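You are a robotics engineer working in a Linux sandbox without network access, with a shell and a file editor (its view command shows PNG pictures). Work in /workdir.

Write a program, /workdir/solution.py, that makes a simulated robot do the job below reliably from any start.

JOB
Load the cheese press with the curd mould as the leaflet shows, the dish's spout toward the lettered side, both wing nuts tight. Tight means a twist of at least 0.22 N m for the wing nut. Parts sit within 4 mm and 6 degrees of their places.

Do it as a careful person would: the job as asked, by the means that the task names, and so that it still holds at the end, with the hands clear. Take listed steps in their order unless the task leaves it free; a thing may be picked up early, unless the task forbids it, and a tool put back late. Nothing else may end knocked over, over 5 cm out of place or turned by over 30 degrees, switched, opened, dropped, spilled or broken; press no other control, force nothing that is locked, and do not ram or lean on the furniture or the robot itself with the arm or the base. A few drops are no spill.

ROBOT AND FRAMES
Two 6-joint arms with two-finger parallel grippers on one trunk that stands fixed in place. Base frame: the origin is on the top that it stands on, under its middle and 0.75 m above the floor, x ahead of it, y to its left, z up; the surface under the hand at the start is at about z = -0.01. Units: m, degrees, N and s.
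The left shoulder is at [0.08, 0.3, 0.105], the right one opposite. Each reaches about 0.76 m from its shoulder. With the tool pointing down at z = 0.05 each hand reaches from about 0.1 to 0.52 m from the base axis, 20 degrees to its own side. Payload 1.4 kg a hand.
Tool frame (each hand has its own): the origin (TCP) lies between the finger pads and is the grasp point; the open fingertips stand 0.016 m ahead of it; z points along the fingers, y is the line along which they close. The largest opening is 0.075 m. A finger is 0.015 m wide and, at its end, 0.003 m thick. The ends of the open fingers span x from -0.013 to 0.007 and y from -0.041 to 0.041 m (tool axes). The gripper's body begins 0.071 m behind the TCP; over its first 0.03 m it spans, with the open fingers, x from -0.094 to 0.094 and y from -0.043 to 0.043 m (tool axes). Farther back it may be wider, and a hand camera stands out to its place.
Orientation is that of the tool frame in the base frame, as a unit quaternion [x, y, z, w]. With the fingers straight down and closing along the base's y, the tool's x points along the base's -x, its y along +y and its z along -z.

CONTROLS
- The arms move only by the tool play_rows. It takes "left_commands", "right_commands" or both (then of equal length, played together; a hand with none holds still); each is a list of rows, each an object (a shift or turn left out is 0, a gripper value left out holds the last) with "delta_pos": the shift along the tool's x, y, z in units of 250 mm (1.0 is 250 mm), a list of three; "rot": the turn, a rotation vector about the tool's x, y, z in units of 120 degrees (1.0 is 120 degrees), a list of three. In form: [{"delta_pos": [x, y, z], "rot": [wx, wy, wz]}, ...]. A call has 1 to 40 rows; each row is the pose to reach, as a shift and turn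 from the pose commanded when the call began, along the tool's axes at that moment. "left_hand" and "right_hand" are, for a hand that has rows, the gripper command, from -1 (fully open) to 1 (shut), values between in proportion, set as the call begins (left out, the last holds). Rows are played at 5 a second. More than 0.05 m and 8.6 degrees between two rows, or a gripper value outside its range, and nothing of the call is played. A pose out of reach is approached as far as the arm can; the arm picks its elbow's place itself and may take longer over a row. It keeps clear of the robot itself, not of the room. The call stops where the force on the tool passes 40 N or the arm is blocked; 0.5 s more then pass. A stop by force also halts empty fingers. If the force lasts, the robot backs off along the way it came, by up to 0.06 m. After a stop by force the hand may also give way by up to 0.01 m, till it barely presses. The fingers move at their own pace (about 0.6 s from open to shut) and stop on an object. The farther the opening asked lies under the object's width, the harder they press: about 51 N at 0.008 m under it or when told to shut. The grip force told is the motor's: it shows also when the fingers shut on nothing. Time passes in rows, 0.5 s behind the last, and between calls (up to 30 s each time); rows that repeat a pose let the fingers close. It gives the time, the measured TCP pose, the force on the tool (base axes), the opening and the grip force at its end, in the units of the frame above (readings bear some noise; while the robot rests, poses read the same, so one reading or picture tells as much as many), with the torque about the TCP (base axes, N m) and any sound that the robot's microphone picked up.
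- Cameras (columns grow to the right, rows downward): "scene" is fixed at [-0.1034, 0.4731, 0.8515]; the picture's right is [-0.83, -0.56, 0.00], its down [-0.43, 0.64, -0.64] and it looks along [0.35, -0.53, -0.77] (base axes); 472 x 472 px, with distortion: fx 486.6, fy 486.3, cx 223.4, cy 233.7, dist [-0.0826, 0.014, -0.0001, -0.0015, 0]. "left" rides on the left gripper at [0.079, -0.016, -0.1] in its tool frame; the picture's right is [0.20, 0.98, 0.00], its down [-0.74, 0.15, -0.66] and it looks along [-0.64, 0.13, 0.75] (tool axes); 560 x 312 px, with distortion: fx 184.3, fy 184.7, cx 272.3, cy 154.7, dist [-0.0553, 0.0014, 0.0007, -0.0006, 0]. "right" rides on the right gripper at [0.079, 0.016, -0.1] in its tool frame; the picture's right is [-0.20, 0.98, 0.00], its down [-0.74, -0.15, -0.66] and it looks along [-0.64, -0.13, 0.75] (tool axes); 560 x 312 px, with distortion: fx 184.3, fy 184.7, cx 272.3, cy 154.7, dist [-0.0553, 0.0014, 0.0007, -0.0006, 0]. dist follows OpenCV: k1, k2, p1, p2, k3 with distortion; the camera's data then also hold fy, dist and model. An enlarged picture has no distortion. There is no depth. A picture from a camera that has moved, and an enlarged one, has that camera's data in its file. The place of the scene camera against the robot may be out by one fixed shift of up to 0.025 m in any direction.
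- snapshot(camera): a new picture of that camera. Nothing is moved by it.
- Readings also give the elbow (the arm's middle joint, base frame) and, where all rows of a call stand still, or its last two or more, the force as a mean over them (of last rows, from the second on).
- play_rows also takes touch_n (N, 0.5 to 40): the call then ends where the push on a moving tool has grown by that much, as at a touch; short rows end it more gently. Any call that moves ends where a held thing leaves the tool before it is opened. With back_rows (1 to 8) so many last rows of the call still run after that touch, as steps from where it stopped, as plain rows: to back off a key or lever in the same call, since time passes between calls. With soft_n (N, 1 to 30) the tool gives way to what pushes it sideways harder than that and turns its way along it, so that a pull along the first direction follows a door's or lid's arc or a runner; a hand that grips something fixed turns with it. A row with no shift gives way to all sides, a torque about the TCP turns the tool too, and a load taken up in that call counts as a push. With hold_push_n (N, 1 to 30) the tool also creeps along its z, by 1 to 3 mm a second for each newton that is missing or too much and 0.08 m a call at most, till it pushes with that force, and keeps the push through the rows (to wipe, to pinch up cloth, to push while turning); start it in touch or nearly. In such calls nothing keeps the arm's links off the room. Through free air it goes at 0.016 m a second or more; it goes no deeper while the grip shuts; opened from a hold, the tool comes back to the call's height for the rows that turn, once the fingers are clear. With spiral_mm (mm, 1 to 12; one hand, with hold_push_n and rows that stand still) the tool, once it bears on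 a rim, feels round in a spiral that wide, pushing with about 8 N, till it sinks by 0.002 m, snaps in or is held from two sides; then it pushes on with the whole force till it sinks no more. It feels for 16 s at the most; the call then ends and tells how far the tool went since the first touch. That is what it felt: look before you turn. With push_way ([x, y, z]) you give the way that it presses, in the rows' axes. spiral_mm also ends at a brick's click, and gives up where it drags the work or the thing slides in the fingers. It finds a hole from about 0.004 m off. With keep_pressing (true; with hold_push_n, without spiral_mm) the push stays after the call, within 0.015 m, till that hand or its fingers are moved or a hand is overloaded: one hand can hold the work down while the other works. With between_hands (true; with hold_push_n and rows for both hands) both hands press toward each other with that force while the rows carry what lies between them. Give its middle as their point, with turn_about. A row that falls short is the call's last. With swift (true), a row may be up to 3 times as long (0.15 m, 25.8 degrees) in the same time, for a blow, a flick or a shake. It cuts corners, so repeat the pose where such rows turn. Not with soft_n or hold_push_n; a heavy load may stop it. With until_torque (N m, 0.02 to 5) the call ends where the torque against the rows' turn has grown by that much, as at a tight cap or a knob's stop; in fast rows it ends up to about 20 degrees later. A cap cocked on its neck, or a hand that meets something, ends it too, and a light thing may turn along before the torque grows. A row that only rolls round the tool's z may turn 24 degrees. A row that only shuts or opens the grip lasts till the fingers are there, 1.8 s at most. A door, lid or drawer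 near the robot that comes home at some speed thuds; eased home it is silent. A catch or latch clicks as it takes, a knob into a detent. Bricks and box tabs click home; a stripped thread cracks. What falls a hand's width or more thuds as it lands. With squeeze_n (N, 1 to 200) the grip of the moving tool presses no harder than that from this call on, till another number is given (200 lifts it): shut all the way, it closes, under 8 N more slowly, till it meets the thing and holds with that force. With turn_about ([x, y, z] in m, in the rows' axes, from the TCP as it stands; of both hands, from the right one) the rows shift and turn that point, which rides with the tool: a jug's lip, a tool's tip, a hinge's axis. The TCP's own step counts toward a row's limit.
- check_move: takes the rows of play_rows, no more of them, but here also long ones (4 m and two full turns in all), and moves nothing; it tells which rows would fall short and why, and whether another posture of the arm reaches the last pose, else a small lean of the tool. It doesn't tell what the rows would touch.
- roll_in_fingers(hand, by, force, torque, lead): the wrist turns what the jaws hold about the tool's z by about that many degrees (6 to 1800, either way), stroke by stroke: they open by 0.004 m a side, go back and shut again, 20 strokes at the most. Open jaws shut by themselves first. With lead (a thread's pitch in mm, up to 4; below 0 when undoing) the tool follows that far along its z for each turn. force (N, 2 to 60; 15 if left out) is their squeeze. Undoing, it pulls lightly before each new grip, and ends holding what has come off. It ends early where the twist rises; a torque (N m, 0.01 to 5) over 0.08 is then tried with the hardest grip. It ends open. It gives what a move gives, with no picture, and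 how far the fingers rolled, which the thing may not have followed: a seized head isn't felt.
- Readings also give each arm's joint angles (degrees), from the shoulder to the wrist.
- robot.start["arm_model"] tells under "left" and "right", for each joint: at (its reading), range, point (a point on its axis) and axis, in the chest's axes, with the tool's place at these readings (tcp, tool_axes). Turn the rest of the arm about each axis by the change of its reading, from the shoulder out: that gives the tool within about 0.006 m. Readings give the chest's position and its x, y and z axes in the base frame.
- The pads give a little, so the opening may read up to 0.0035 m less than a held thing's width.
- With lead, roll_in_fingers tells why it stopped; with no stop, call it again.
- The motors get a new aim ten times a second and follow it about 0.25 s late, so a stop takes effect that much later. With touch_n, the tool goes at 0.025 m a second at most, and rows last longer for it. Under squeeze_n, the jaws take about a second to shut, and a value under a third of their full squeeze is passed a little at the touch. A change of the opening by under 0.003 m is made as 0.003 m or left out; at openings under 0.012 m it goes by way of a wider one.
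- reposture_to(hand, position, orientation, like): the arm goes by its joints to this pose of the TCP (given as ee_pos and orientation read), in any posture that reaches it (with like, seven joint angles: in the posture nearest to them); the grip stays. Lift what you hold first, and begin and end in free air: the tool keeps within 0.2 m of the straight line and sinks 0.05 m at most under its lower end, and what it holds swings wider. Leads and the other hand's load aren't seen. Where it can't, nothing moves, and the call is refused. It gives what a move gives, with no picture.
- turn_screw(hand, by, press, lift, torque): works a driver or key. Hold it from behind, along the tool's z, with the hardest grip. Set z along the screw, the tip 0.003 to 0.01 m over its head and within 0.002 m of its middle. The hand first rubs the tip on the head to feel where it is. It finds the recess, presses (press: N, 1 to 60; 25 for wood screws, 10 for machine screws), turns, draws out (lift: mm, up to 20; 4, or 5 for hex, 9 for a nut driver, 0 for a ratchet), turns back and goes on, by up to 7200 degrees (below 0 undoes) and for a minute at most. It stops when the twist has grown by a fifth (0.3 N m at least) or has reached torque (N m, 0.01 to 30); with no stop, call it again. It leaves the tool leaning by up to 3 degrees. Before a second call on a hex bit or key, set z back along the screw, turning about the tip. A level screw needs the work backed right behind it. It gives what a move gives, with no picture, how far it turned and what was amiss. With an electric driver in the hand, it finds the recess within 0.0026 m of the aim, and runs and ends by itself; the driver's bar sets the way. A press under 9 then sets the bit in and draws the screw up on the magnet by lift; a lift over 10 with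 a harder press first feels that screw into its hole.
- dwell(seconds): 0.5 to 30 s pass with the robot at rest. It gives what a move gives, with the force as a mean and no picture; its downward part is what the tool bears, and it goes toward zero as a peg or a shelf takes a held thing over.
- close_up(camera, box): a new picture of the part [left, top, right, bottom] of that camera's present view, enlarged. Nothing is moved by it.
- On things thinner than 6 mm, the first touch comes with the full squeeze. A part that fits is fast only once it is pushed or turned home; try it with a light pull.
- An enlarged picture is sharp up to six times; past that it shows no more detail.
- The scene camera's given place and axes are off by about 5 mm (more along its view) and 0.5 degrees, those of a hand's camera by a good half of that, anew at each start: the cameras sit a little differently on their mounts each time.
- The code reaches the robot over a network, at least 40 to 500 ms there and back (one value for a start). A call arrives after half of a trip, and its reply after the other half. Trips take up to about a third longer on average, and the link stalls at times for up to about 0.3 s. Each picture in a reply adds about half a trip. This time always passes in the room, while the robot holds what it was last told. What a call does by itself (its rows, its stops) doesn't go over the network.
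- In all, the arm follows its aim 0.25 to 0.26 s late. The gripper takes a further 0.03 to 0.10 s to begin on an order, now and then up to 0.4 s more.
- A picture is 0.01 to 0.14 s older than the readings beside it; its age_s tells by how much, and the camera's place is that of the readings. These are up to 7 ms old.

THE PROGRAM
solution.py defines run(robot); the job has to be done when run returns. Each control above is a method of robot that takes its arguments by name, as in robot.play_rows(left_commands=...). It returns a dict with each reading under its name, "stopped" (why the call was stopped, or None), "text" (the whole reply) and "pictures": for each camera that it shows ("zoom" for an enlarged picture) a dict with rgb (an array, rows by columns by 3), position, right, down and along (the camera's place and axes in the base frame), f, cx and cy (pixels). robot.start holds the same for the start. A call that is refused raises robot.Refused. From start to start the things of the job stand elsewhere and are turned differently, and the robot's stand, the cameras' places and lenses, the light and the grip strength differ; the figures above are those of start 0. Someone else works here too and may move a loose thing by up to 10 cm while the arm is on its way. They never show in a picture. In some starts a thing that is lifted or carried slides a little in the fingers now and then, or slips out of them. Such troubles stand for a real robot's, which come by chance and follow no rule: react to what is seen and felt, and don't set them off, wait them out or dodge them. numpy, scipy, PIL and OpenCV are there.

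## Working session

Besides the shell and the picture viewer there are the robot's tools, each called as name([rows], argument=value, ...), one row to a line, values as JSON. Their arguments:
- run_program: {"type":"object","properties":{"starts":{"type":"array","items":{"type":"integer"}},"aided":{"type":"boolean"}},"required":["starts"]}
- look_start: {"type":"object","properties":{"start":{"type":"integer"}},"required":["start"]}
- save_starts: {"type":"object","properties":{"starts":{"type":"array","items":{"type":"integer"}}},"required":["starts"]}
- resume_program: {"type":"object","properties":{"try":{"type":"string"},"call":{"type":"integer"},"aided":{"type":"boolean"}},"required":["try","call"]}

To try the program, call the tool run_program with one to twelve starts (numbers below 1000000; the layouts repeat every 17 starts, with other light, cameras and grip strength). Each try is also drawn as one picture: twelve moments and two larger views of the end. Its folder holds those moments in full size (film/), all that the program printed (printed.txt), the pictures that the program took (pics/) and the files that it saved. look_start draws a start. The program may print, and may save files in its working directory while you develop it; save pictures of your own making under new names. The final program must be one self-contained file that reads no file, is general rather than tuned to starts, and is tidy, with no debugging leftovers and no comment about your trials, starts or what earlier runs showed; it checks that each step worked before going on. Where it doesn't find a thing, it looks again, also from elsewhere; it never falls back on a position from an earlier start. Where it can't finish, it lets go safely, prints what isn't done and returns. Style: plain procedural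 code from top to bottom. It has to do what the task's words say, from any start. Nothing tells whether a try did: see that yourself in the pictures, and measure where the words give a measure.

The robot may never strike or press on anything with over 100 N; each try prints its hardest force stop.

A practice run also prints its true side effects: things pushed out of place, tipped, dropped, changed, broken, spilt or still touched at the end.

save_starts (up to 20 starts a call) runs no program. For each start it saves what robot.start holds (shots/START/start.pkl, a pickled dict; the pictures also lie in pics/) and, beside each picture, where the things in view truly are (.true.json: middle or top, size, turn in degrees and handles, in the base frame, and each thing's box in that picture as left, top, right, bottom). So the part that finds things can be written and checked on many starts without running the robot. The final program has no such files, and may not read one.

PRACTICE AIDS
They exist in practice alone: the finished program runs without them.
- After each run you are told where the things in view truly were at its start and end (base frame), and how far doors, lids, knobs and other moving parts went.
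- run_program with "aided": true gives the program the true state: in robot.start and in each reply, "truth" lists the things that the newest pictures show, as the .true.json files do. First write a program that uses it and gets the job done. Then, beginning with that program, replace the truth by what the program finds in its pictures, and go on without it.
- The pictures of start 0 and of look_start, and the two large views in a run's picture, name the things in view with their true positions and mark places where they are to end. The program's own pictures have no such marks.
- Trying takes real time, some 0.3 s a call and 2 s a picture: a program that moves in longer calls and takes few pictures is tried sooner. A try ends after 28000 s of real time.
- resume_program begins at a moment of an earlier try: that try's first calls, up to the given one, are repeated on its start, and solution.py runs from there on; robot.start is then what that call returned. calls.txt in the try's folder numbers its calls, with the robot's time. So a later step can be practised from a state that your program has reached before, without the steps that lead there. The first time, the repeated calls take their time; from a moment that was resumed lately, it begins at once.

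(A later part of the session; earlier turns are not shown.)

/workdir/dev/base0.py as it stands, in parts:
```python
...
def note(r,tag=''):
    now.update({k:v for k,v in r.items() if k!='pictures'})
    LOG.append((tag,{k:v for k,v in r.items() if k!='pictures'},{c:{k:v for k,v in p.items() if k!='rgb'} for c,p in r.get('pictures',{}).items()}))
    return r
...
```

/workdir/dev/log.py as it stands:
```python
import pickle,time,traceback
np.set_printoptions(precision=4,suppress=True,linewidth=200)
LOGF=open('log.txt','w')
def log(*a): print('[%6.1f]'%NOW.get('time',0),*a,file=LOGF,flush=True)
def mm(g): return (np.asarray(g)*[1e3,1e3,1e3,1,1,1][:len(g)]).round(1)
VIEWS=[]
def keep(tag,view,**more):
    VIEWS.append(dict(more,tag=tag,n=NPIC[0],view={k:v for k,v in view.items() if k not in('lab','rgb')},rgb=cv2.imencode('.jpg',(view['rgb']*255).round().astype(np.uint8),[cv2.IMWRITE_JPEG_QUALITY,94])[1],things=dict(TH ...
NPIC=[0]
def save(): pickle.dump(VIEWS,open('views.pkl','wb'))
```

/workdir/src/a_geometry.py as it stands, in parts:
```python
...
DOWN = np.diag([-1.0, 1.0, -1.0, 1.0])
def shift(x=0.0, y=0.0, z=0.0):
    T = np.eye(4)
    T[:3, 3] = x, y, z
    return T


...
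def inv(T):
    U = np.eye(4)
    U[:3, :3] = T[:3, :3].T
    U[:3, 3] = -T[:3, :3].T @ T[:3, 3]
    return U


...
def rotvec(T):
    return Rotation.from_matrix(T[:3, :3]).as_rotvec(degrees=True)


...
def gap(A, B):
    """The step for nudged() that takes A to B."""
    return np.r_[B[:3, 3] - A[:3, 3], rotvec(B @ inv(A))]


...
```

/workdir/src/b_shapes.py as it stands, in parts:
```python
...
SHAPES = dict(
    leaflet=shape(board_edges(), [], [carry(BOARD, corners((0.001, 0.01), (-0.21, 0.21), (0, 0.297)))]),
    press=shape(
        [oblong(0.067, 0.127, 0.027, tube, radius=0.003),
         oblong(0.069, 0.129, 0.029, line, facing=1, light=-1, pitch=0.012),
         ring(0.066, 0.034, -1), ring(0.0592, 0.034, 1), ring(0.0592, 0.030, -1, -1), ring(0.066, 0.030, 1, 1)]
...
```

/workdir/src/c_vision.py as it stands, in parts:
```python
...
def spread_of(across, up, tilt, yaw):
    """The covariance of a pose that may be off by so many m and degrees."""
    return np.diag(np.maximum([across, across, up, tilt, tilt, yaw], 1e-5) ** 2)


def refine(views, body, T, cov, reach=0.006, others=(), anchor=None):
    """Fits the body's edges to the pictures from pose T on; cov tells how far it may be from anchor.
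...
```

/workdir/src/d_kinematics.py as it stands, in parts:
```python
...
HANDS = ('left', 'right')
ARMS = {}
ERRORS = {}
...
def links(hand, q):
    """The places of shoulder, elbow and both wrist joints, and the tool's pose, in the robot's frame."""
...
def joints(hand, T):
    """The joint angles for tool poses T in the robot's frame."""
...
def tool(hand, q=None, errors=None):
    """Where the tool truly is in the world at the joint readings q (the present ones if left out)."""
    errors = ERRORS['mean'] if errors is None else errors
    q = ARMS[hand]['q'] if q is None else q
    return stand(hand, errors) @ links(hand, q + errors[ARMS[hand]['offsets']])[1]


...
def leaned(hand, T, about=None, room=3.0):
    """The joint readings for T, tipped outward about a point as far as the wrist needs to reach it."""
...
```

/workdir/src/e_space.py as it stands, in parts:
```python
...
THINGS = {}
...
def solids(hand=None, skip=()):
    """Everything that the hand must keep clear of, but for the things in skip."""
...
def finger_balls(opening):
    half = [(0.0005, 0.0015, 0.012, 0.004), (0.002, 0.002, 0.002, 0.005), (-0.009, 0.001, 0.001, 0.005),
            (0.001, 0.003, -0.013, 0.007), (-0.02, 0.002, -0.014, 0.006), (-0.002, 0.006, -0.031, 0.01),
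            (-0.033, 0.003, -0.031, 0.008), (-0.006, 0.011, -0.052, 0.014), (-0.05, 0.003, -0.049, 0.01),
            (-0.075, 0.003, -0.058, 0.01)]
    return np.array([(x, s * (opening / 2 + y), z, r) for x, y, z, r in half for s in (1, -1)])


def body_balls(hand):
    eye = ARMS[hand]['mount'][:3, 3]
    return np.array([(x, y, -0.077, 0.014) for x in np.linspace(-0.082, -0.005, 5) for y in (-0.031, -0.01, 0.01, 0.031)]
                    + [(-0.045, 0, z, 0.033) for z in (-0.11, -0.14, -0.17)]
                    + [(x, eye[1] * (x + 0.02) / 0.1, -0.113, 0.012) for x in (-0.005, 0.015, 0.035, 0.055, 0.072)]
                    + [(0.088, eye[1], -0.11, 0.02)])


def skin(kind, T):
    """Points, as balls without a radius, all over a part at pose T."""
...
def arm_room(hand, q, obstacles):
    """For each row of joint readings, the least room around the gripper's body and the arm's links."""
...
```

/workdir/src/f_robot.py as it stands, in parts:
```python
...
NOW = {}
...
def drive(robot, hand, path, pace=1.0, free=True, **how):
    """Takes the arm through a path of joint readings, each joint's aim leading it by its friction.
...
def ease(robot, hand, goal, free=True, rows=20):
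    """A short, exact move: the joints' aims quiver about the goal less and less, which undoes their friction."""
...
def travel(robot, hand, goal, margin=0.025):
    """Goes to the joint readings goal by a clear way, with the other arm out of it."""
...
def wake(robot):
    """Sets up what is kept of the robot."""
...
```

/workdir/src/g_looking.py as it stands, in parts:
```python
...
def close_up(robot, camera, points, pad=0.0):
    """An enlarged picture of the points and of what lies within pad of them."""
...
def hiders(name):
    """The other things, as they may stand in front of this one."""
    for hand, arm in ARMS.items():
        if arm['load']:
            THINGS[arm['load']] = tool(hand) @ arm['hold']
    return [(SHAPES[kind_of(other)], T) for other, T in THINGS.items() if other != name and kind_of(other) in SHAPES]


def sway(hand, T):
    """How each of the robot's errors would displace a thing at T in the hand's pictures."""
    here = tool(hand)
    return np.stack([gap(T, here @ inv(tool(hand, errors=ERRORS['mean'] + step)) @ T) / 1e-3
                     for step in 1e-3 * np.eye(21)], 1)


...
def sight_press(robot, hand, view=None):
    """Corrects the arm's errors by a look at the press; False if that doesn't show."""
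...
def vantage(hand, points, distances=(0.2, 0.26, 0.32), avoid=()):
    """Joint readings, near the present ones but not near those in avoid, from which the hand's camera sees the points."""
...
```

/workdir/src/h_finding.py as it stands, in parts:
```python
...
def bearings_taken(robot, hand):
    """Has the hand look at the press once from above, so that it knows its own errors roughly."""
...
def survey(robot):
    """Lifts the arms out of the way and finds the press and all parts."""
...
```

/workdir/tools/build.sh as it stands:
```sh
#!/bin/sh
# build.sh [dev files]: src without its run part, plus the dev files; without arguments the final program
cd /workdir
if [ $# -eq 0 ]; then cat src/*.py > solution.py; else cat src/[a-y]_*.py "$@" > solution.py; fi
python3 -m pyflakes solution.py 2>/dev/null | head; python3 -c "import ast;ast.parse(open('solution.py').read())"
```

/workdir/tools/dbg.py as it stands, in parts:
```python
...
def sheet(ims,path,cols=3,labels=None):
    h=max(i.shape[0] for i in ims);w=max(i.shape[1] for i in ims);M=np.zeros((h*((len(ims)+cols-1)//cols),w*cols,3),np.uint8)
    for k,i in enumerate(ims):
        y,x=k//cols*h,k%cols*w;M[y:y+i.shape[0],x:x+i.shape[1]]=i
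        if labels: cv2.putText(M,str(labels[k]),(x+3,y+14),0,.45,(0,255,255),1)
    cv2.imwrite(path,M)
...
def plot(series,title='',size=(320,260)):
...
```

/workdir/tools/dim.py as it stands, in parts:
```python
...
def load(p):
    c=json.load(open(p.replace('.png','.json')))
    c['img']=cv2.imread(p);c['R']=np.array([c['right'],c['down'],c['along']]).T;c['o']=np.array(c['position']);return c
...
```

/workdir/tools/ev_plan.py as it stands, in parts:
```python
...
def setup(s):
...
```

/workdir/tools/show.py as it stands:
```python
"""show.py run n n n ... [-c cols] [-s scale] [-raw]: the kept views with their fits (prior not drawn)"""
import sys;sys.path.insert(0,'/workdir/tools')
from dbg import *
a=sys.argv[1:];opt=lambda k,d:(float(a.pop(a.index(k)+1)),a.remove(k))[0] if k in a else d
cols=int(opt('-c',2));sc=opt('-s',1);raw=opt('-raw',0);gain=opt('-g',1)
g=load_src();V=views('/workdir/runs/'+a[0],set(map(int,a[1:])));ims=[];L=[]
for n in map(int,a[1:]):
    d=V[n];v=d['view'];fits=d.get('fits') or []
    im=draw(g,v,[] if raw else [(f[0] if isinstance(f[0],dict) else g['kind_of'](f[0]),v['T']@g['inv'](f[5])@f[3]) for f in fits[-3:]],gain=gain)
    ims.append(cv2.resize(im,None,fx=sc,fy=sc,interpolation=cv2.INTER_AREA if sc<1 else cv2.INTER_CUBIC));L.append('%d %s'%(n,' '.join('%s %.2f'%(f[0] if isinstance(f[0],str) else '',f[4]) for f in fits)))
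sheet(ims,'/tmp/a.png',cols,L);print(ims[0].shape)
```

resume_program(try="012_start10", call=172, aided=true)

```text
start 10: the program ran to its end; ended at 534 s after 37 calls; force stops 0; side effects: none; picture: runs/013_start10/film.png
truly, at the start (base frame, m): whey dish middle [0.211, 0.182, 0.003], turned 31.0 degrees; curd mould middle [0.435, 0.044, 0.033], turned 29.0 degrees; follower plate middle [0.094, -0.158, 0.007], turned -70.0 degrees; pressure block middle [0.201, -0.037, 0.018], turned -2.0 degrees; press bar middle [0.329, -0.345, 0.002], turned -83.0 degrees; wing nut middle [0.158, -0.314, 0.005], turned 110.0 degrees; wing nut middle [0.479, -0.12, 0.005], turned 137.0 degrees; cheese press leaflet middle [0.661, -0.038, 0.126], turned -98.0 degrees
truly, at the end (base frame, m): whey dish middle [0.289, -0.034, 0.031], turned -135.0 degrees; curd mould middle [0.301, -0.045, 0.064], turned 24.0 degrees; follower plate middle [0.301, -0.046, 0.092], turned 41.0 degrees; pressure block middle [0.302, -0.045, 0.111], turned -20.0 degrees; press bar middle [0.297, -0.04, 0.171], turned 86.0 degrees; wing nut middle [0.158, -0.314, 0.005], turned 110.0 degrees; wing nut middle [0.479, -0.12, 0.005], turned 137.0 degrees; cheese press leaflet middle [0.661, -0.038, 0.126], turned -98.0 degrees
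```

```bash
cd /workdir && cut -c1-130 runs/013_start10/log.txt | tail -42; python3 tools/show.py 013_start10 3 4 7 8 9 11
```

```text
[ 443.1]  observe bar True [  49.7 -301.    -0.1] y11.1 t0.0
[ 444.8]   glide right True miss [ 0.7  1.5  0.6 -0.1  0.   0.3] F[0. 0. 2.]
[ 444.8]  settle right off 1.7 [ 0.7  1.5  0.6 -0.1  0.   0.3]
[ 446.5]  glide right True miss [-0.4 -0.7  0.7  0.  -0.3 -0.1] F[0. 2. 2.]
[ 446.5]  settle right off 0.9 [-0.4 -0.7  0.7  0.  -0.3 -0.1]
[ 448.1]  jaws right 0.000 -> 0.0374 52N call 10
[ 450.3]  glide right True miss [-1.4 -0.5 -0.1  0.2  0.4  0.1] F[-0.  1. -4.]
[ 450.3]   fit_part #2 bar share 0.74 step [-0.1 -0.5 -0.4 -0.1  0.6  0. ]
[ 450.3]  check_hold True part [  48.7 -302.    34.2] y11.2 t1.0
[ 450.3] take bar True
[ 464.0]  travel right True q[ 43.  10.  72.  85.  80. -41.] miss [-0.7 -2.1 -3.5 -1.3  0.5 -0.1]
[ 464.0]   fit_part #3 bar share 0.71 step [ 0.2  0.1 -0.1  0.  -0.  -0. ]
[ 464.0]  check_hold True part [ -0.4  -2.5 195.7] y179.9 t1.0
[ 464.0]   best_fit #4 press share 0.56 step [-1.8  4.2 -1.9  0.2  0.4 -0.2]
[ 464.0]   best_fit #4 press share 0.57 step [-0.3  0.7 -1.2 -0.1  0.2 -0. ]
[ 464.0]  sight_press True [-0.2 -0.  -0.5  0.7 -0.7 -1.9]
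[ 466.4]   glide right True miss [-0.4 -0.2 -1.1 -0.  -0.3  0.1] F[ 1. -1.  0.]
[ 466.4]  settle right off 0.8 [-0.4 -0.2 -1.1 -0.  -0.3  0.1]
[ 466.4]   fit_part #5 bar share 0.73 step [ 0.   0.   0.1  0.1 -0.1  0. ]
[ 466.4]  check_hold True part [ -0.3  -0.2 181. ] y-179.9 t0.4
[ 466.4]   best_fit #6 press share 0.55 step [-0.5  0.3 -0.5 -0.1  0.1  0.1]
[ 466.4]  sight_press True [-0.3 -0.1 -0.5  0.8 -0.6 -1.8]
[ 487.3]  settle right off 1.3 [-0.8 -0.7  0.1  0.2  0.1 -0.2]
[ 487.3]   fit_part #7 bar share 0.73 step [ 0.1 -0.  -0.1  0.  -0.1 -0.1]
[ 487.3]  check_hold True part [ -0.6  -0.7 174.2] y179.7 t0.2
[ 487.3]   best_fit #8 press share 0.56 step [ 1.6  0.5  0.1  0.  -0.1 -0.1]
[ 487.3]  sight_press True [-0.2 -0.2 -0.3  0.8 -0.7 -1.8]
[ 508.1]  settle right off 1.4 [ 0.6 -0.1  1.   0.1 -0.2 -0.2]
[ 510.1]  glide right True miss [-1.3  1.2  9.4  1.4 -1.4  0.3] F[3. 3. 8.]
[ 515.1]  ease right miss [ 0.2  0.3 10.1  1.4 -1.4 -0.1] F[-2.  0.  6.]
[ 520.1]  ease right miss [ 0.2  0.3 10.2  1.4 -1.4 -0.1] F[1. 0. 6.]
[ 525.0]  ease right miss [ 0.2  0.4 10.1  1.5 -1.4 -0.1] F[-1.  1.  6.]
[ 527.6]  glide right True miss [-1.2  1.6 31.5  3.4 -3.5  0.2] F[-2. -2. 21.]
[ 527.6]   fit_part #9 bar share 0.56 step [-1.5  0.4  1.3 -1.5  0.3  1. ]
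[ 527.6]  check_hold False part [ -0.3   2.7 173.7] y-179.8 t4.9
[ 529.6]  jaws right 0.060 -> 0.0605 0N call 36
[ 533.2]  glide right True miss [ 2.6  2.6 -0.7  2.4 -2.7  0.1] F[2. 0. 0.]
[ 533.2] place True
[ 533.2]  fit_part #10 bar share 0.29 step [-1.8 -0.1  0.7  0.2 -0.2  0. ]
[ 533.2] observe bar False [  0.   0. 142.] y0.0 t0.0
[ 533.2] TRUTH [('whey dish', [0.289, -0.034, 0.031], -135.0), ('curd mould', [0.301, -0.045, 0.064], 24.0), ('follower plate', [0
[ 533.2] CHECKPOINT bar call 37Traceback (most recent call last):
  File "/workdir/tools/show.py", line 8, in <module>
    d=V[n];v=d['view'];fits=d.get('fits') or []
      ~^^^
IndexError: list index out of range
```

View /tmp/a.png

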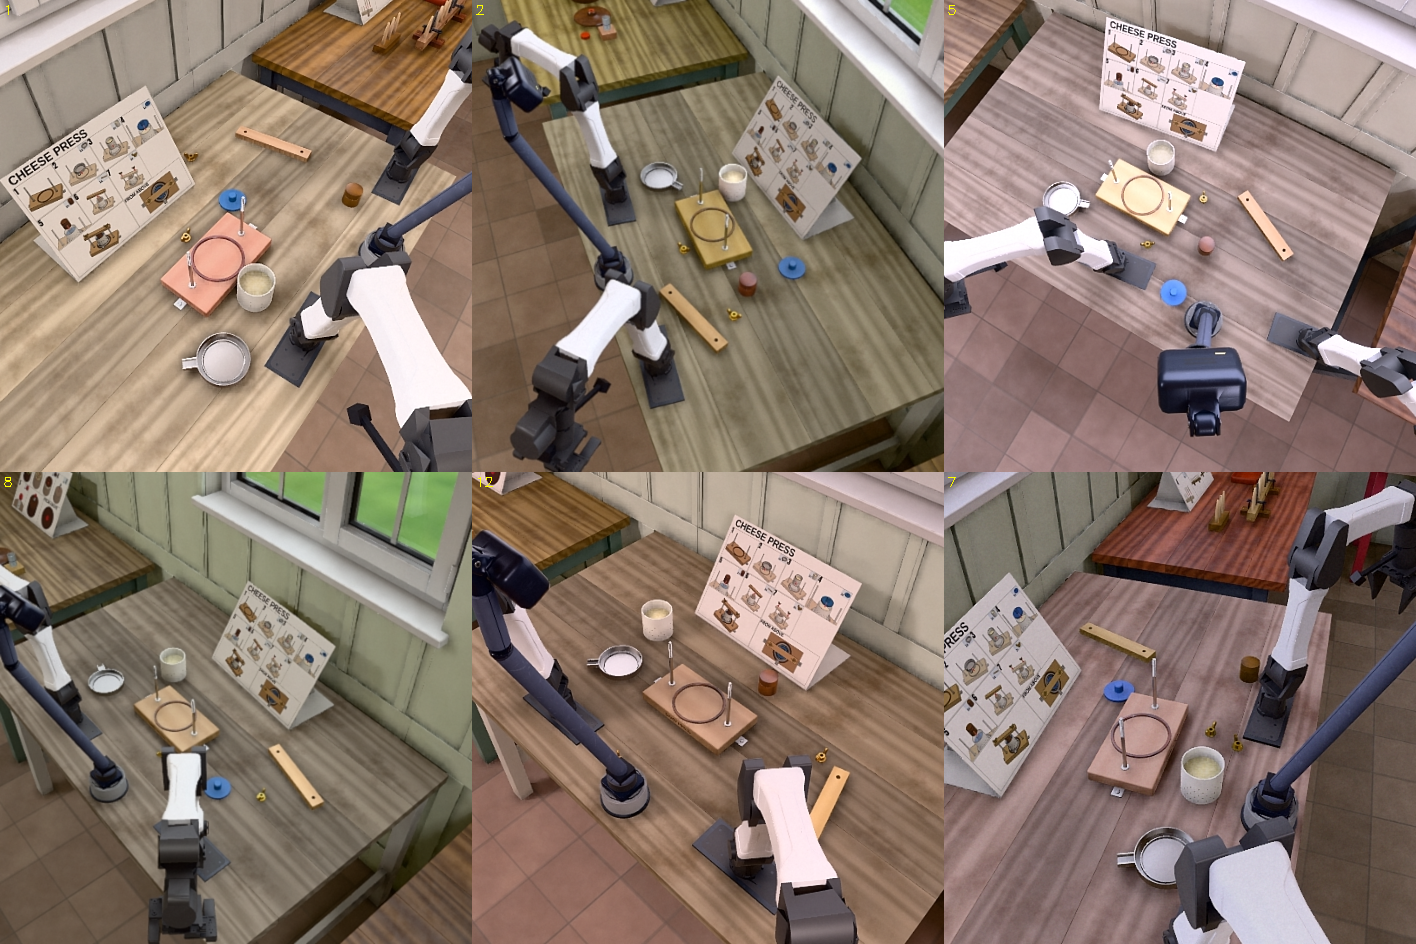

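```bash
cd /workdir && sed -i 's|^from dbg import \*|from dbg import *\nimport os\nif os.path.exists("/tmp/a.png"): os.remove("/tmp/a.png")|' tools/show.py && python3 tools/show.py 013_start10 1 3 4 7 8 9
```

```text
(312, 560, 3)
```

View /tmp/a.png

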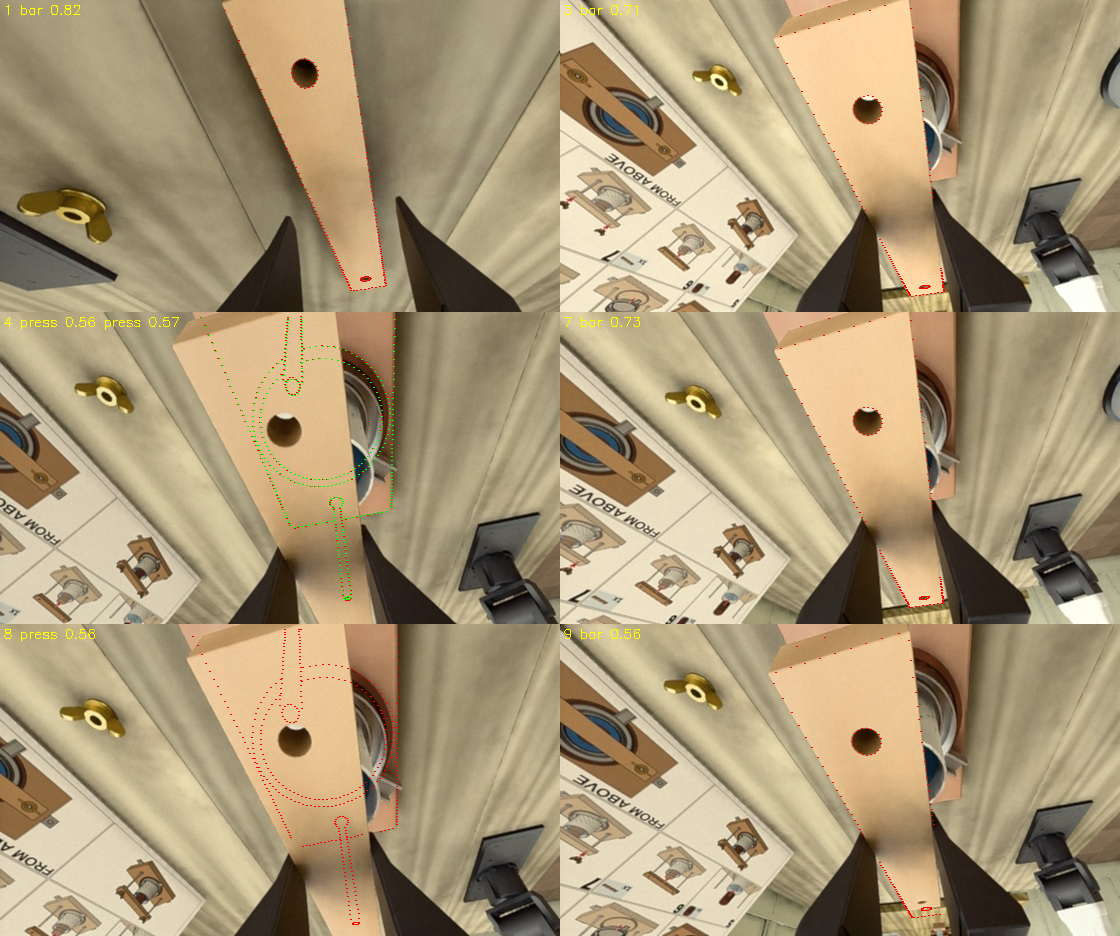

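```bash
cd /workdir && cat > dev/e10.py <<'EOF'
def run(robot):
    try:
        wake(robot);survey(robot)
        P=THINGS['press'];h=HANDS[int(P[1,3]<0)];arm=ARMS[h]
        bearings_taken(robot,h)
        q0=vantage(h,skin('press',P)[:,:3],(.22,));travel(robot,h,q0);sight_press(robot,h);sight_press(robot,h)
        E=ERRORS['mean'].copy()
        def meas(tag):
            v=close_up(robot,h,skin('press',P)[:,:3],.003)
            f=refine([v],SHAPES['press'],P,spread_of(.004,.004,1,1),.005,hiders('press'))
            H=sway(h,P)[:,arm['offsets']];W=f[2]
            d=np.linalg.solve(H.T@W@H+np.eye(6)/.5**2,H.T@W@gap(P,f[0]))
            log('M',tag,(arm['q']-q0).round(1),'off',d.round(2))
        for j in range(6):
            for s in (1,-1,1,-1):
                drive(robot,h,[q0-3*s*np.eye(6)[j],q0],.3);meas('j%d %+d'%(j,s))
        for k in range(6):
            ease(robot,h,q0);meas('ease')
        for k in range(2):
            T=links(h,arm['aim']+(0 if k==0 else 1.5))[1];t0=NOW['time']
            r=note(robot.reposture_to(hand=h,position=T[:3,3].tolist(),orientation=Rotation.from_matrix(T[:3,:3]).as_quat().tolist()))
            log('M rep',NOW['time']-t0,(arm['q']-q0).round(2),r['text'][:200].replace('\n',' '))
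            arm['aim']=joints(h,T)
            for i in range(2): ease(robot,h,q0);log('M',(arm['q']-q0).round(2),arm['sag'].round(2))
    except Exception: log(traceback.format_exc())
    save()
EOF
tools/build.sh dev/log.py dev/trace.py dev/e10.py
```

```text
(no output)
```

run_program(starts=[5,6], aided=true)

```text
start 5: the program ran to its end; ended at 124 s after 87 calls; force stops 0; side effects: none; picture: runs/014_start5/film.png
truly, at the start (base frame, m): whey dish middle [0.176, 0.524, 0.005], turned 10.0 degrees; curd mould middle [0.41, 0.303, 0.035], turned 160.0 degrees; follower plate middle [0.041, 0.109, 0.009], turned 34.0 degrees; pressure block middle [0.203, 0.071, 0.02], turned -91.0 degrees; press bar middle [0.337, -0.072, 0.004], turned 55.0 degrees; wing nut middle [0.145, 0.236, 0.006], turned -63.0 degrees; wing nut middle [0.348, 0.134, 0.006], turned 21.0 degrees; cheese press leaflet middle [0.611, 0.364, 0.127], turned -90.0 degrees
truly, at the end (base frame, m): whey dish middle [0.176, 0.524, 0.005], turned 10.0 degrees; curd mould middle [0.41, 0.303, 0.035], turned 160.0 degrees; follower plate middle [0.041, 0.109, 0.009], turned 34.0 degrees; pressure block middle [0.203, 0.071, 0.02], turned -91.0 degrees; press bar middle [0.337, -0.072, 0.004], turned 55.0 degrees; wing nut middle [0.145, 0.236, 0.006], turned -63.0 degrees; wing nut middle [0.348, 0.134, 0.006], turned 21.0 degrees; cheese press leaflet middle [0.611, 0.364, 0.127], turned -90.0 degrees

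start 6: the program ran to its end; ended at 168 s after 89 calls; force stops 0; side effects: none; picture: runs/014_start6/film.png
truly, at the start (base frame, m): whey dish middle [0.147, -0.069, 0.007], turned -71.0 degrees; curd mould middle [0.38, 0.159, 0.037], turned 143.0 degrees; follower plate middle [0.306, -0.33, 0.011], turned -6.0 degrees; pressure block middle [0.411, -0.24, 0.022], turned -104.0 degrees; press bar middle [0.115, -0.509, 0.006], turned 43.0 degrees; wing nut middle [0.429, -0.129, 0.009], turned -135.0 degrees; wing nut middle [0.155, -0.194, 0.009], turned -38.0 degrees; cheese press leaflet middle [0.643, -0.129, 0.13], turned -103.0 degrees
truly, at the end (base frame, m): whey dish middle [0.147, -0.069, 0.007], turned -71.0 degrees; curd mould middle [0.38, 0.159, 0.037], turned 143.0 degrees; follower plate middle [0.306, -0.33, 0.011], turned -6.0 degrees; pressure block middle [0.411, -0.24, 0.022], turned -104.0 degrees; press bar middle [0.115, -0.509, 0.006], turned 43.0 degrees; wing nut middle [0.429, -0.129, 0.009], turned -135.0 degrees; wing nut middle [0.155, -0.194, 0.009], turned -38.0 degrees; cheese press leaflet middle [0.643, -0.129, 0.13], turned -103.0 degrees
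```

```bash
cd /workdir && for s in 5 6; do grep -E " M |Trace|Error|Trouble" runs/014_start$s/log.txt | cut -c10-230 | sed 's/\[[^]]*\] off//'; done
```

```text
M j0 +1  [ 0.1  -0.23 -0.04  0.1   0.    0.34]
M j0 -1  [ 0.44 -0.38  0.1   0.11 -0.15  0.3 ]
M j0 +1  [ 0.01 -0.19 -0.    0.21  0.    0.17]
M j0 -1  [ 0.34 -0.35  0.05  0.15 -0.01  0.15]
M j1 +1  [ 0.02 -0.35  0.    0.22  0.01  0.19]
M j1 -1  [ 0.41 -0.3   0.06  0.1  -0.06  0.23]
M j1 +1  [ 0.14 -0.43  0.08  0.15 -0.    0.36]
M j1 -1  [ 0.11 -0.25 -0.01  0.21  0.03  0.2 ]
M j2 +1  [ 0.28 -0.27  0.09  0.17  0.06  0.12]
M j2 -1  [ 0.16 -0.53  0.07  0.28 -0.06  0.1 ]
M j2 +1  [ 0.23 -0.44  0.1   0.18 -0.02  0.19]
M j2 -1  [ 0.2  -0.42  0.08  0.18 -0.02  0.15]
M j3 +1  [ 0.37 -0.56  0.07  0.27  0.15  0.31]
M j3 -1  [ 0.43 -0.56  0.06  0.22  0.15  0.34]
M j3 +1  [ 0.3  -0.6   0.13  0.16 -0.02  0.29]
M j3 -1  [ 0.35 -0.61  0.09  0.11 -0.01  0.31]
M j4 +1  [ 0.25 -0.55  0.08  0.11  0.02  0.33]
M j4 -1  [ 0.24 -0.59  0.09  0.11  0.01  0.35]
M j4 +1  [ 0.25 -0.63  0.11  0.1   0.01  0.38]
M j4 -1  [ 0.25 -0.57  0.08  0.1   0.01  0.35]
M j5 +1  [ 0.25 -0.58  0.08  0.11  0.02  0.35]
M j5 -1  [ 0.45 -0.56  0.11  0.13 -0.09  0.3 ]
M j5 +1  [ 0.33 -0.58  0.09  0.18 -0.09  0.35]
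M j5 -1  [ 0.27 -0.51  0.12  0.16 -0.2   0.38]
M ease  [ 0.11 -0.59  0.12  0.18  0.06  0.23]
M ease  [ 0.26 -0.49  0.06  0.28 -0.01  0.22]
M ease  [ 0.26 -0.35  0.07  0.22 -0.06  0.23]
M ease  [ 0.32 -0.26  0.03  0.25  0.02  0.13]
M ease  [ 0.06 -0.34  0.05  0.26 -0.04  0.13]
M ease  [ 0.31 -0.26  0.04  0.2  -0.01  0.08]
M rep 1.0999999999999943 [ 0.11 -2.64 -6.08 -2.82 -0.86  0.01] time: 104.1 left_ee_pos: [0.2464, 0.3567, 0.1241] left_orientation: [0.863, -0.393, 0.312, 0.059] left_contact_force: [-0.9, 1.2, -0.9] left_wrist_torque: [0.
M [ 0.6  -2.81 -7.33 -3.45 -1.69  0.36] [ 0.01 -1.71 -5.65 -2.34 -0.94  0.13]
M [ 0.1  -1.62 -5.81 -2.74 -1.25  0.23] [-0.08 -0.43 -4.37 -1.06  0.12 -0.07]
M rep 0.7999999999999972 [ 1.04 -0.42 -5.16 -1.64 -0.5   0.82] time: 114.7 left_ee_pos: [0.2436, 0.3485, 0.116] left_orientation: [0.867, -0.383, 0.304, 0.099] left_contact_force: [-0.1, 1.6, 1.5] left_wrist_torque: [0.01
M [-0.38 -0.54 -4.46 -1.17 -0.16 -0.16] [ 0.25  0.03 -3.1  -0.07  0.26  0.07]
M [ 0.2   0.1  -3.17 -0.42 -0.05  0.05] [ 0.08 -0.06 -1.82  0.29  0.3   0.03]
M j0 +1  [ 0.06  0.09 -0.02 -0.05 -0.1   0.02]
M j0 -1  [ 0.42  0.16 -0.16 -0.   -0.06 -0.11]
M j0 +1  [ 0.05  0.15  0.01 -0.04 -0.17  0.15]
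M j0 -1  [ 0.4   0.16 -0.15 -0.04 -0.02 -0.1 ]
M j1 +1  [ 0.14  0.13 -0.15  0.04 -0.08 -0.13]
M j1 -1  [ 0.34  0.1  -0.04 -0.01 -0.09 -0.06]
M j1 +1  [ 0.12  0.09 -0.09  0.1  -0.02 -0.03]
M j1 -1  [ 0.06  0.1  -0.03 -0.21 -0.17 -0.1 ]
M j2 +1  [ 0.37  0.17 -0.16  0.08 -0.01 -0.02]
M j2 -1  [ 0.03  0.1  -0.08 -0.07 -0.09 -0.06]
M j2 +1  [ 0.35  0.05 -0.1  -0.01 -0.12 -0.07]
M j2 -1  [ 0.09  0.05 -0.02 -0.1  -0.06  0.11]
M j3 +1  [ 0.29  0.01  0.06 -0.1  -0.11 -0.11]
M j3 -1  [ 0.06  0.08 -0.09 -0.28  0.01  0.05]
M j3 +1  [ 0.42  0.08 -0.08  0.01 -0.09  0.01]
M j3 -1  [ 0.02  0.18 -0.18 -0.1  -0.11 -0.02]
M j4 +1  [ 0.35  0.1  -0.11 -0.13 -0.08 -0.05]
M j4 -1  [ 0.1   0.14 -0.11  0.06  0.01 -0.09]
M j4 +1  [ 0.08  0.16 -0.15  0.03 -0.05 -0.05]
M j4 -1  [ 0.08  0.06 -0.   -0.11  0.04 -0.15]
M j5 +1  [ 0.24  0.17  0.08  0.03  0.02 -0.02]
M j5 -1  [ 0.07  0.11 -0.07 -0.12  0.02 -0.16]
M j5 +1  [ 0.09  0.13 -0.02 -0.03  0.1   0.05]
M j5 -1  [ 0.07  0.2  -0.15  0.01 -0.01  0.06]
M ease  [ 0.29  0.18 -0.18  0.11  0.01 -0.04]
M ease  [ 0.23  0.05 -0.03 -0.   -0.06  0.03]
M ease  [ 0.28  0.18 -0.15  0.1   0.02  0.02]
M ease  [ 0.25  0.18 -0.18  0.09  0.02 -0.02]
M ease  [ 0.26  0.08 -0.05 -0.02  0.01 -0.03]
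M ease  [ 0.35  0.15 -0.15  0.02  0.05 -0.06]
M rep 1.5 [-0.04  0.07 -0.24  0.21 -0.08 -0.01] time: 146.5 left_ee_pos: [-0.1597, 0.5609, 0.2273] left_orientation: [0.893, -0.418, -0.152, -0.065] left_contact_force: [-2.4, 3.8, 3.3] left_wrist_torque: [0.0, -0.03, 0.0
M [ 0.04  0.07  0.08 -0.1  -0.09  0.07] [-0.02 -0.09 -0.21  0.14  0.08 -0.06]
M [-0.06  0.08 -0.04  0.25 -0.11 -0.01] [ 0.03 -0.16 -0.18 -0.08  0.17 -0.05]
M rep 1.0 [1.01 0.53 0.37 0.88 0.56 0.65] time: 157.6 left_ee_pos: [-0.1597, 0.5609, 0.2273] left_orientation: [0.893, -0.418, -0.152, -0.065] left_contact_force: [-2.2, 2.7, 4.5] left_wrist_torque: [-0.05, -0.01, 0.03] l
M [0.23 0.26 0.09 0.05 0.4  0.26] [-0.16 -0.38 -0.26 -0.12 -0.16 -0.27]
M [-0.1  -0.26  0.19 -0.18  0.06  0.06] [-0.08 -0.16 -0.42  0.03 -0.21 -0.33]
```

```bash
cd /workdir && grep -E "travel|STOP| M " runs/014_start5/log.txt | cut -c1-110 | sed 's/ off.*//' | head -36; python3 -c "
import pickle
s=pickle.load(open('shots/5/start.pkl','rb'));print(s['arm_model']['left']['range']);print([k for k in s])"
```

```text
[  13.4] travel left True q[-130.   12.   67.   82.   90.   -0.] miss [ 1.8 -8.6  1.1 -0.2  0.6 -0.2]
[  23.4] travel right True q[-130.   12.   67.   82.   90.   -0.] miss [ 0.7  5.1  6.4 -0.7  1.2  0.5]
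[  36.9] travel left True q[-62. -21. 134.  80.  52.  69.] miss [ 0.8  2.7 -1.   0.9 -0.1  0. ]
[  38.8] travel left True q[-60. -19. 142.  73.  54.  70.] miss [ 0.8 -2.3  0.2 -1.5  0.5  0.3]
[  41.0] M j0 +1 [-0.3 -0.3  0.2  0.2 -0.2 -0.6]
[  42.7] M j0 -1 [ 0.4  1.1 -0.5  0.2  0.   0.6]
[  44.5] M j0 +1 [ 0.2 -0.4 -0.2  0.1 -0.  -0.2]
[  46.3] M j0 -1 [-0.1  0.8 -0.1  0.2 -0.   0.5]
[  48.3] M j1 +1 [ 0.3  0.2  0.2 -0.2 -0.  -0.2]
[  50.1] M j1 -1 [-0.4 -0.2 -0.1  0.7  0.1  0. ]
[  52.1] M j1 +1 [-0.   0.7 -0.2  0.2 -0.  -0.2]
[  53.9] M j1 -1 [ 0.2 -0.5  0.1 -0.2  0.   0.4]
[  55.7] M j2 +1 [-0.2  0.3 -0.   0.8 -0.1 -0.3]
[  57.0] M j2 -1 [ 0.   0.3  1.7  0.2 -0.1 -0. ]
[  59.0] M j2 +1 [-0.  -0.1  1.3  0.   0.1  0.2]
[  60.1] M j2 -1 [-0.  -0.2  1.3  0.   0.1  0.2]
[  61.9] M j3 +1 [-0.2 -0.   1.6 -0.5 -0.1  0. ]
[  62.9] M j3 -1 [-0.2 -0.1  1.7 -0.3 -0.1  0. ]
[  64.8] M j3 +1 [-0.1  0.1  1.6  0.2  0.1  0. ]
[  65.8] M j3 -1 [-0.1  0.1  1.6  0.3  0.   0. ]
[  66.9] M j4 +1 [-0.   0.   1.6  0.4  0.  -0.1]
[  67.9] M j4 -1 [-0.   0.   1.6  0.4  0.  -0.1]
[  68.9] M j4 +1 [-0.   0.   1.6  0.4  0.  -0.1]
[  69.9] M j4 -1 [-0.   0.   1.6  0.4  0.  -0.1]
[  71.0] M j5 +1 [-0.   0.   1.6  0.4  0.  -0.1]
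[  72.8] M j5 -1 [-0.3  0.4  1.6  0.5  0.1 -1.3]
[  74.8] M j5 +1 [-0.2  0.5  1.2  0.5  0.1 -0.7]
[  76.6] M j5 -1 [-0.2  0.4  0.8  0.6  0.3 -0.4]
[  78.0] M ease [-0.   1.8  0.7  1.3  1.2  0.1]
[  83.0] M ease [-0.   1.   0.   1.6  1.5  0.2]
[  88.0] M ease [-0.3  0.5 -0.3  0.7  0.3 -0.7]
[  93.0] M ease [ 0.2 -0.4 -0.3 -0.1 -0.2  0.5]
[  98.0] M ease [ 0.2  0.3 -0.3 -0.1 -0.1  0. ]
[ 103.0] M ease [-0.1 -0.  -0.  -0.1 -0.2  0.1]
[ 104.1] M rep 1.0999999999999943 [ 0.11 -2.64 -6.08 -2.82 -0.86  0.01] time: 104.1 left_ee_pos: [0.2464, 0.35
[ 109.1] M [ 0.6  -2.81 -7.33 -3.45 -1.69  0.36] [ 0.01 -1.71 -5.65 -2.34 -0.94  0.13]
[[-148.0, 173.0], [-88.0, 118.0], [0.0, 0.0], [2.0, 175.0], [-88.0, 88.0], [2.0, 178.0], [-118.0, 118.0]]
['stopped', 'text', 'time', 'left_ee_pos', 'left_orientation', 'left_contact_force', 'left_wrist_torque', 'left_opening', 'left_grip_force', 'left_joint angles', 'left_elbow', 'right_ee_pos', 'right_orientation', 'right_contact_force', 'right_wrist_torque', 'right_opening', 'right_grip_force', 'right_joint angles', 'right_elbow', 'chest position', 'chest axes', 'pictures', 'arm_model']
```

```bash
cd /workdir && cat > dev/e11.py <<'EOF'
def run(robot):
    try:
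        wake(robot);h='left';arm=ARMS[h];rng=np.random.default_rng(int(abs(robot.start['left_ee_pos'][0])*1e5));D=[]
        drive(robot,h,[leaned(h,shift(.3,.3,.17)@DOWN)])
        def rows(Q):
            return [dict(delta_pos=(T[:3,3]/.25).tolist(),rot=(rotvec(T)/120).tolist()) for T in inv(links(h,arm['aim'])[1])@links(h,Q)[1]]
        while len(D)<250:
            q=rng.uniform([-20,-45,90,10,50,-115],[125,30,165,86,130,115])
            T=tool(h,q)
            if T[2,2]>-.77 or not .015<T[2,3]<.25: continue
            c=arm_room(h,q[None],solids(h))[0]
            if not 0<c<.05: continue
            r=robot.check_move(left_commands=rows(np.linspace(arm['aim'],q,9)[1:]))
            D.append((q,c,r['text']))
        pickle.dump(D,open('D.pkl','wb'))
        q=np.array([-60.,-19,142,73,54,70])
        drive(robot,h,[q]);log(NOW['text'][:60],list(NOW))
        drive(robot,h,[q+(0,-5,8,0,0,0)],.3);log(NOW['text'],NOW['stopped'],list(NOW))
    except Exception: log(traceback.format_exc())
EOF
tools/build.sh dev/log.py dev/trace.py dev/e11.py
```

```text
(no output)
```

run_program(starts=[3,4], aided=true)

```text
start 3: the program ran to its end; ended at 143 s after 253 calls; force stops 0; side effects: none; picture: runs/015_start3/film.png
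truly, at the start (base frame, m): whey dish middle [0.345, 0.063, 0.008], turned -79.0 degrees; curd mould middle [0.397, -0.259, 0.038], turned -1.0 degrees; follower plate middle [0.423, -0.554, 0.012], turned -107.0 degrees; pressure block middle [0.381, -0.451, 0.023], turned 60.0 degrees; press bar middle [0.029, -0.546, 0.007], turned -89.0 degrees; wing nut middle [0.367, -0.7, 0.01], turned 50.0 degrees; wing nut middle [0.182, -0.682, 0.01], turned 103.0 degrees
truly, at the end (base frame, m): whey dish middle [0.345, 0.063, 0.008], turned -79.0 degrees; curd mould middle [0.397, -0.259, 0.038], turned -1.0 degrees; follower plate middle [0.423, -0.554, 0.012], turned -107.0 degrees; pressure block middle [0.381, -0.451, 0.023], turned 60.0 degrees; press bar middle [0.029, -0.546, 0.007], turned -89.0 degrees; wing nut middle [0.367, -0.7, 0.01], turned 50.0 degrees; wing nut middle [0.182, -0.682, 0.01], turned 103.0 degrees

start 4: the program ran to its end; ended at 63 s after 253 calls; force stops 0; side effects: none; picture: runs/015_start4/film.png
truly, at the start (base frame, m): whey dish middle [0.278, 0.055, 0.007], turned -131.0 degrees; curd mould middle [0.167, -0.159, 0.037], turned -108.0 degrees; follower plate middle [0.471, -0.394, 0.011], turned 101.0 degrees; pressure block middle [0.163, -0.571, 0.022], turned 123.0 degrees; press bar middle [0.224, -0.468, 0.006], turned -5.0 degrees; wing nut middle [0.429, -0.191, 0.009], turned 112.0 degrees; wing nut middle [0.434, -0.576, 0.009], turned 146.0 degrees
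truly, at the end (base frame, m): whey dish middle [0.278, 0.055, 0.007], turned -131.0 degrees; curd mould middle [0.167, -0.159, 0.037], turned -108.0 degrees; follower plate middle [0.471, -0.394, 0.011], turned 101.0 degrees; pressure block middle [0.163, -0.571, 0.022], turned 123.0 degrees; press bar middle [0.224, -0.468, 0.006], turned -5.0 degrees; wing nut middle [0.429, -0.191, 0.009], turned 112.0 degrees; wing nut middle [0.434, -0.576, 0.009], turned 146.0 degrees
```

```bash
cd /workdir && tail -22 runs/015_start3/log.txt | cut -c1-400; python3 - <<'EOF'
import pickle,re,collections
D=pickle.load(open('runs/015_start3/D.pkl','rb'))+pickle.load(open('runs/015_start4/D.pkl','rb'))
C=collections.Counter(re.sub(r'-?[\d.]+','#',t)[:330] for q,c,t in D)
for t,n in C.most_common(7): print(n,t)
EOF
```

```text
left_orien ['stopped', 'text', 'time', 'left_ee_pos', 'left_orientation', 'left_contact_force', 'left_wrist_torque', 'left_opening', 'left_grip_force', 'left_joint angles', 'left_elbow', 'right_ee_pos', 'right_orientation', 'right_contact_force', 'right_wrist_torque', 'right_opening', 'right_grip_force', 'right_joint angles', 'right_elbow', 'chest position', 'chest axes', 'truth', 'pictures', 'arm
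[ 142.6] time: 142.6
left_ee_pos: [0.2239, 0.3224, 0.0939]
left_orientation: [0.874, -0.357, 0.29, 0.157]
left_contact_force: [0.9, 2.2, 0.8]
left_wrist_torque: [0.05, 0.06, -0.03]
left_opening: 0.075
left_grip_force: 0.1
left_joint angles: [-59.9, -20.4, 0.0, 143.7, 72.3, 54.3, 70.5]
left_elbow: [0.024, 0.2379, 0.353]
left hand out of reach, approached as far as the arm can: row 2 (row 2: the arm would meet the robot's body; short by 0.013 m and 2.0 degrees)
right_ee_pos: [0.0852, -0.6395, 0.1241]
right_orientation: [0.007, 1.0, -0.004, 0.001]
right_contact_force: [0.1, 0.2, -0.2]
right_wrist_torque: [0.0, -0.01, 0.02]
right_opening: 0.075
right_grip_force: 0.0
right_joint angles: [-78.5, 16.0, 0.0, 86.4, 77.0, 90.0, -77.7]
right_elbow: [0.079, -0.3907, 0.359]
left joints allow a turn about the tool's z of: [100.0, 0.0]
chest position: [0.0001, -0.0, 0.1051]
chest axes: [[1.0, 0.0, 0.0], [0.0, 1.0, 0.0], [0.0, 0.0, 1.0]] None ['stopped', 'text', 'time', 'left_ee_pos', 'left_orientation', 'left_contact_force', 'left_wrist_torque', 'left_opening', 'left_grip_force', 'left_joint angles', 'left_elbow', 'right_ee_pos', 'right_orientation', 'right_contact_force', 'right_wrist_torque', 'right_opening', 'right_grip_force', 'right_joint angles', 'right_elbow',
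339 every row is in reach
42 left hand would fall short: row # (row #: the arm would meet the robot's body; short by # m and # degrees; no clear posture reaches the last pose from here; it does with the tool turned by [#, #, #] degrees about the base axes)
23 left hand would fall short: row #, # (row #: the arm would meet the robot's body; short by # m and # degrees; no clear posture reaches the last pose from here)
18 left hand would fall short: row # (row #: the arm would meet the robot's body; short by # m and # degrees; no clear posture reaches the last pose from here)
16 left hand would fall short: row #, # (row #: the arm would meet the robot's body; short by # m and # degrees; no clear posture reaches the last pose from here; it does with the tool turned by [#, #, #] degrees about the base axes)
13 left hand would fall short: row #, #, # (row #: the arm would meet the robot's body; short by # m and # degrees; another posture of the arm reaches the last pose)
12 left hand would fall short: row # (row #: joint # at its end (# is at the shoulder); short by # m and # degrees; another posture of the arm reaches the last pose)
```

```bash
cd /workdir && cat > /tmp/t3.py <<'EOF'
import sys;sys.path.insert(0,'/workdir/tools')
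from ev_plan import *
setup(3);h='left'
D=pickle.load(open('runs/015_start3/D.pkl','rb'))+pickle.load(open('runs/015_start4/D.pkl','rb'))
D=[d for d in D if 'every' in d[2] or 'meet' in d[2]]
Q=np.array([d[0] for d in D]);bad=np.array(['meet' in d[2] for d in D])
pl,T=links(h,Q);arm=ARMS[h]
def pts(b): return b[:,:3]@np.swapaxes(T[:,:3,:3],1,2)+T[:,None,:3,3]
B=body_balls(h);cam=np.array([[.088,-.016,-.11,0]])
G=dict(cam=pts(cam),plate=pts(B[:20]),cyl=pts(B[20:23]),brk=pts(B[23:28]),tip=pts(finger_balls(.075)),wrist=pl[:,2:3],bend=pl[:,3:4])
def seg(P,a,b):
    u=b-a;t=np.clip(np.sum((P-a)*u,-1)/np.sum(u*u,-1),0,1)[...,None];return np.linalg.norm(P-a-u*t,axis=-1).min(1)
f=np.r_[arm['foot'],0]
O=dict(upper=(pl[:,0:1],pl[:,1:2]),fore=(pl[:,1:2],pl[:,2:3]),col=(f,f+[0,0,.1]),sh=(pl[:,0:1],pl[:,0:1]+1e-6),pole=(np.array([0,0,0.]),np.array([-.1,0,.6])),pole2=(np.array([0,0,0.]),np.array([0,0,.12])))
R=[]
for a in G:
  for b in O:
    d=seg(G[a],*O[b]);ths=np.sort(d);e=[((d<t)!=bad).sum() for t in ths];R.append((min(e),a,b,round(ths[np.argmin(e)],3),round(d[~bad].min(),3),int((d<d[~bad].min()).sum())))
print(len(D),bad.sum());[print(r) for r in sorted(R)[:7]]
print(sorted(R,key=lambda r:-r[5])[:6])
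ims=[plot([(Q[~bad,i],Q[~bad,j]),(Q[bad,i],Q[bad,j])][::-1],f'{i} {j}') for i,j in((2,1),(2,3),(2,0),(2,5),(2,4))]
d=seg(G['cam'],*O['upper']);ims.append(plot([(Q[bad,2],d[bad]),(Q[~bad,2],d[~bad])],'cam-upper'))
sheet(ims,'/tmp/a.png',3)
EOF
python3 /tmp/t3.py
```

```text
482 143
(np.int64(100), 'plate', 'col', np.float64(0.103), np.float64(0.09), 29)
(np.int64(101), 'plate', 'sh', np.float64(0.083), np.float64(0.077), 36)
(np.int64(102), 'plate', 'upper', np.float64(0.087), np.float64(0.077), 36)
(np.int64(104), 'cyl', 'pole', np.float64(0.119), np.float64(0.084), 1)
(np.int64(104), 'tip', 'col', np.float64(0.078), np.float64(0.069), 29)
(np.int64(107), 'cyl', 'upper', np.float64(0.13), np.float64(0.113), 18)
(np.int64(108), 'cyl', 'col', np.float64(0.149), np.float64(0.133), 18)
[(np.int64(102), 'plate', 'upper', np.float64(0.087), np.float64(0.077), 36), (np.int64(101), 'plate', 'sh', np.float64(0.083), np.float64(0.077), 36), (np.int64(100), 'plate', 'col', np.float64(0.103), np.float64(0.09), 29), (np.int64(104), 'tip', 'col', np.float64(0.078), np.float64(0.069), 29), (np.int64(109), 'tip', 'upper', np.float64(0.065), np.float64(0.054), 24), (np.int64(109), 'tip', 'sh', np.float64(0.065), np.float64(0.054), 24)]
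```

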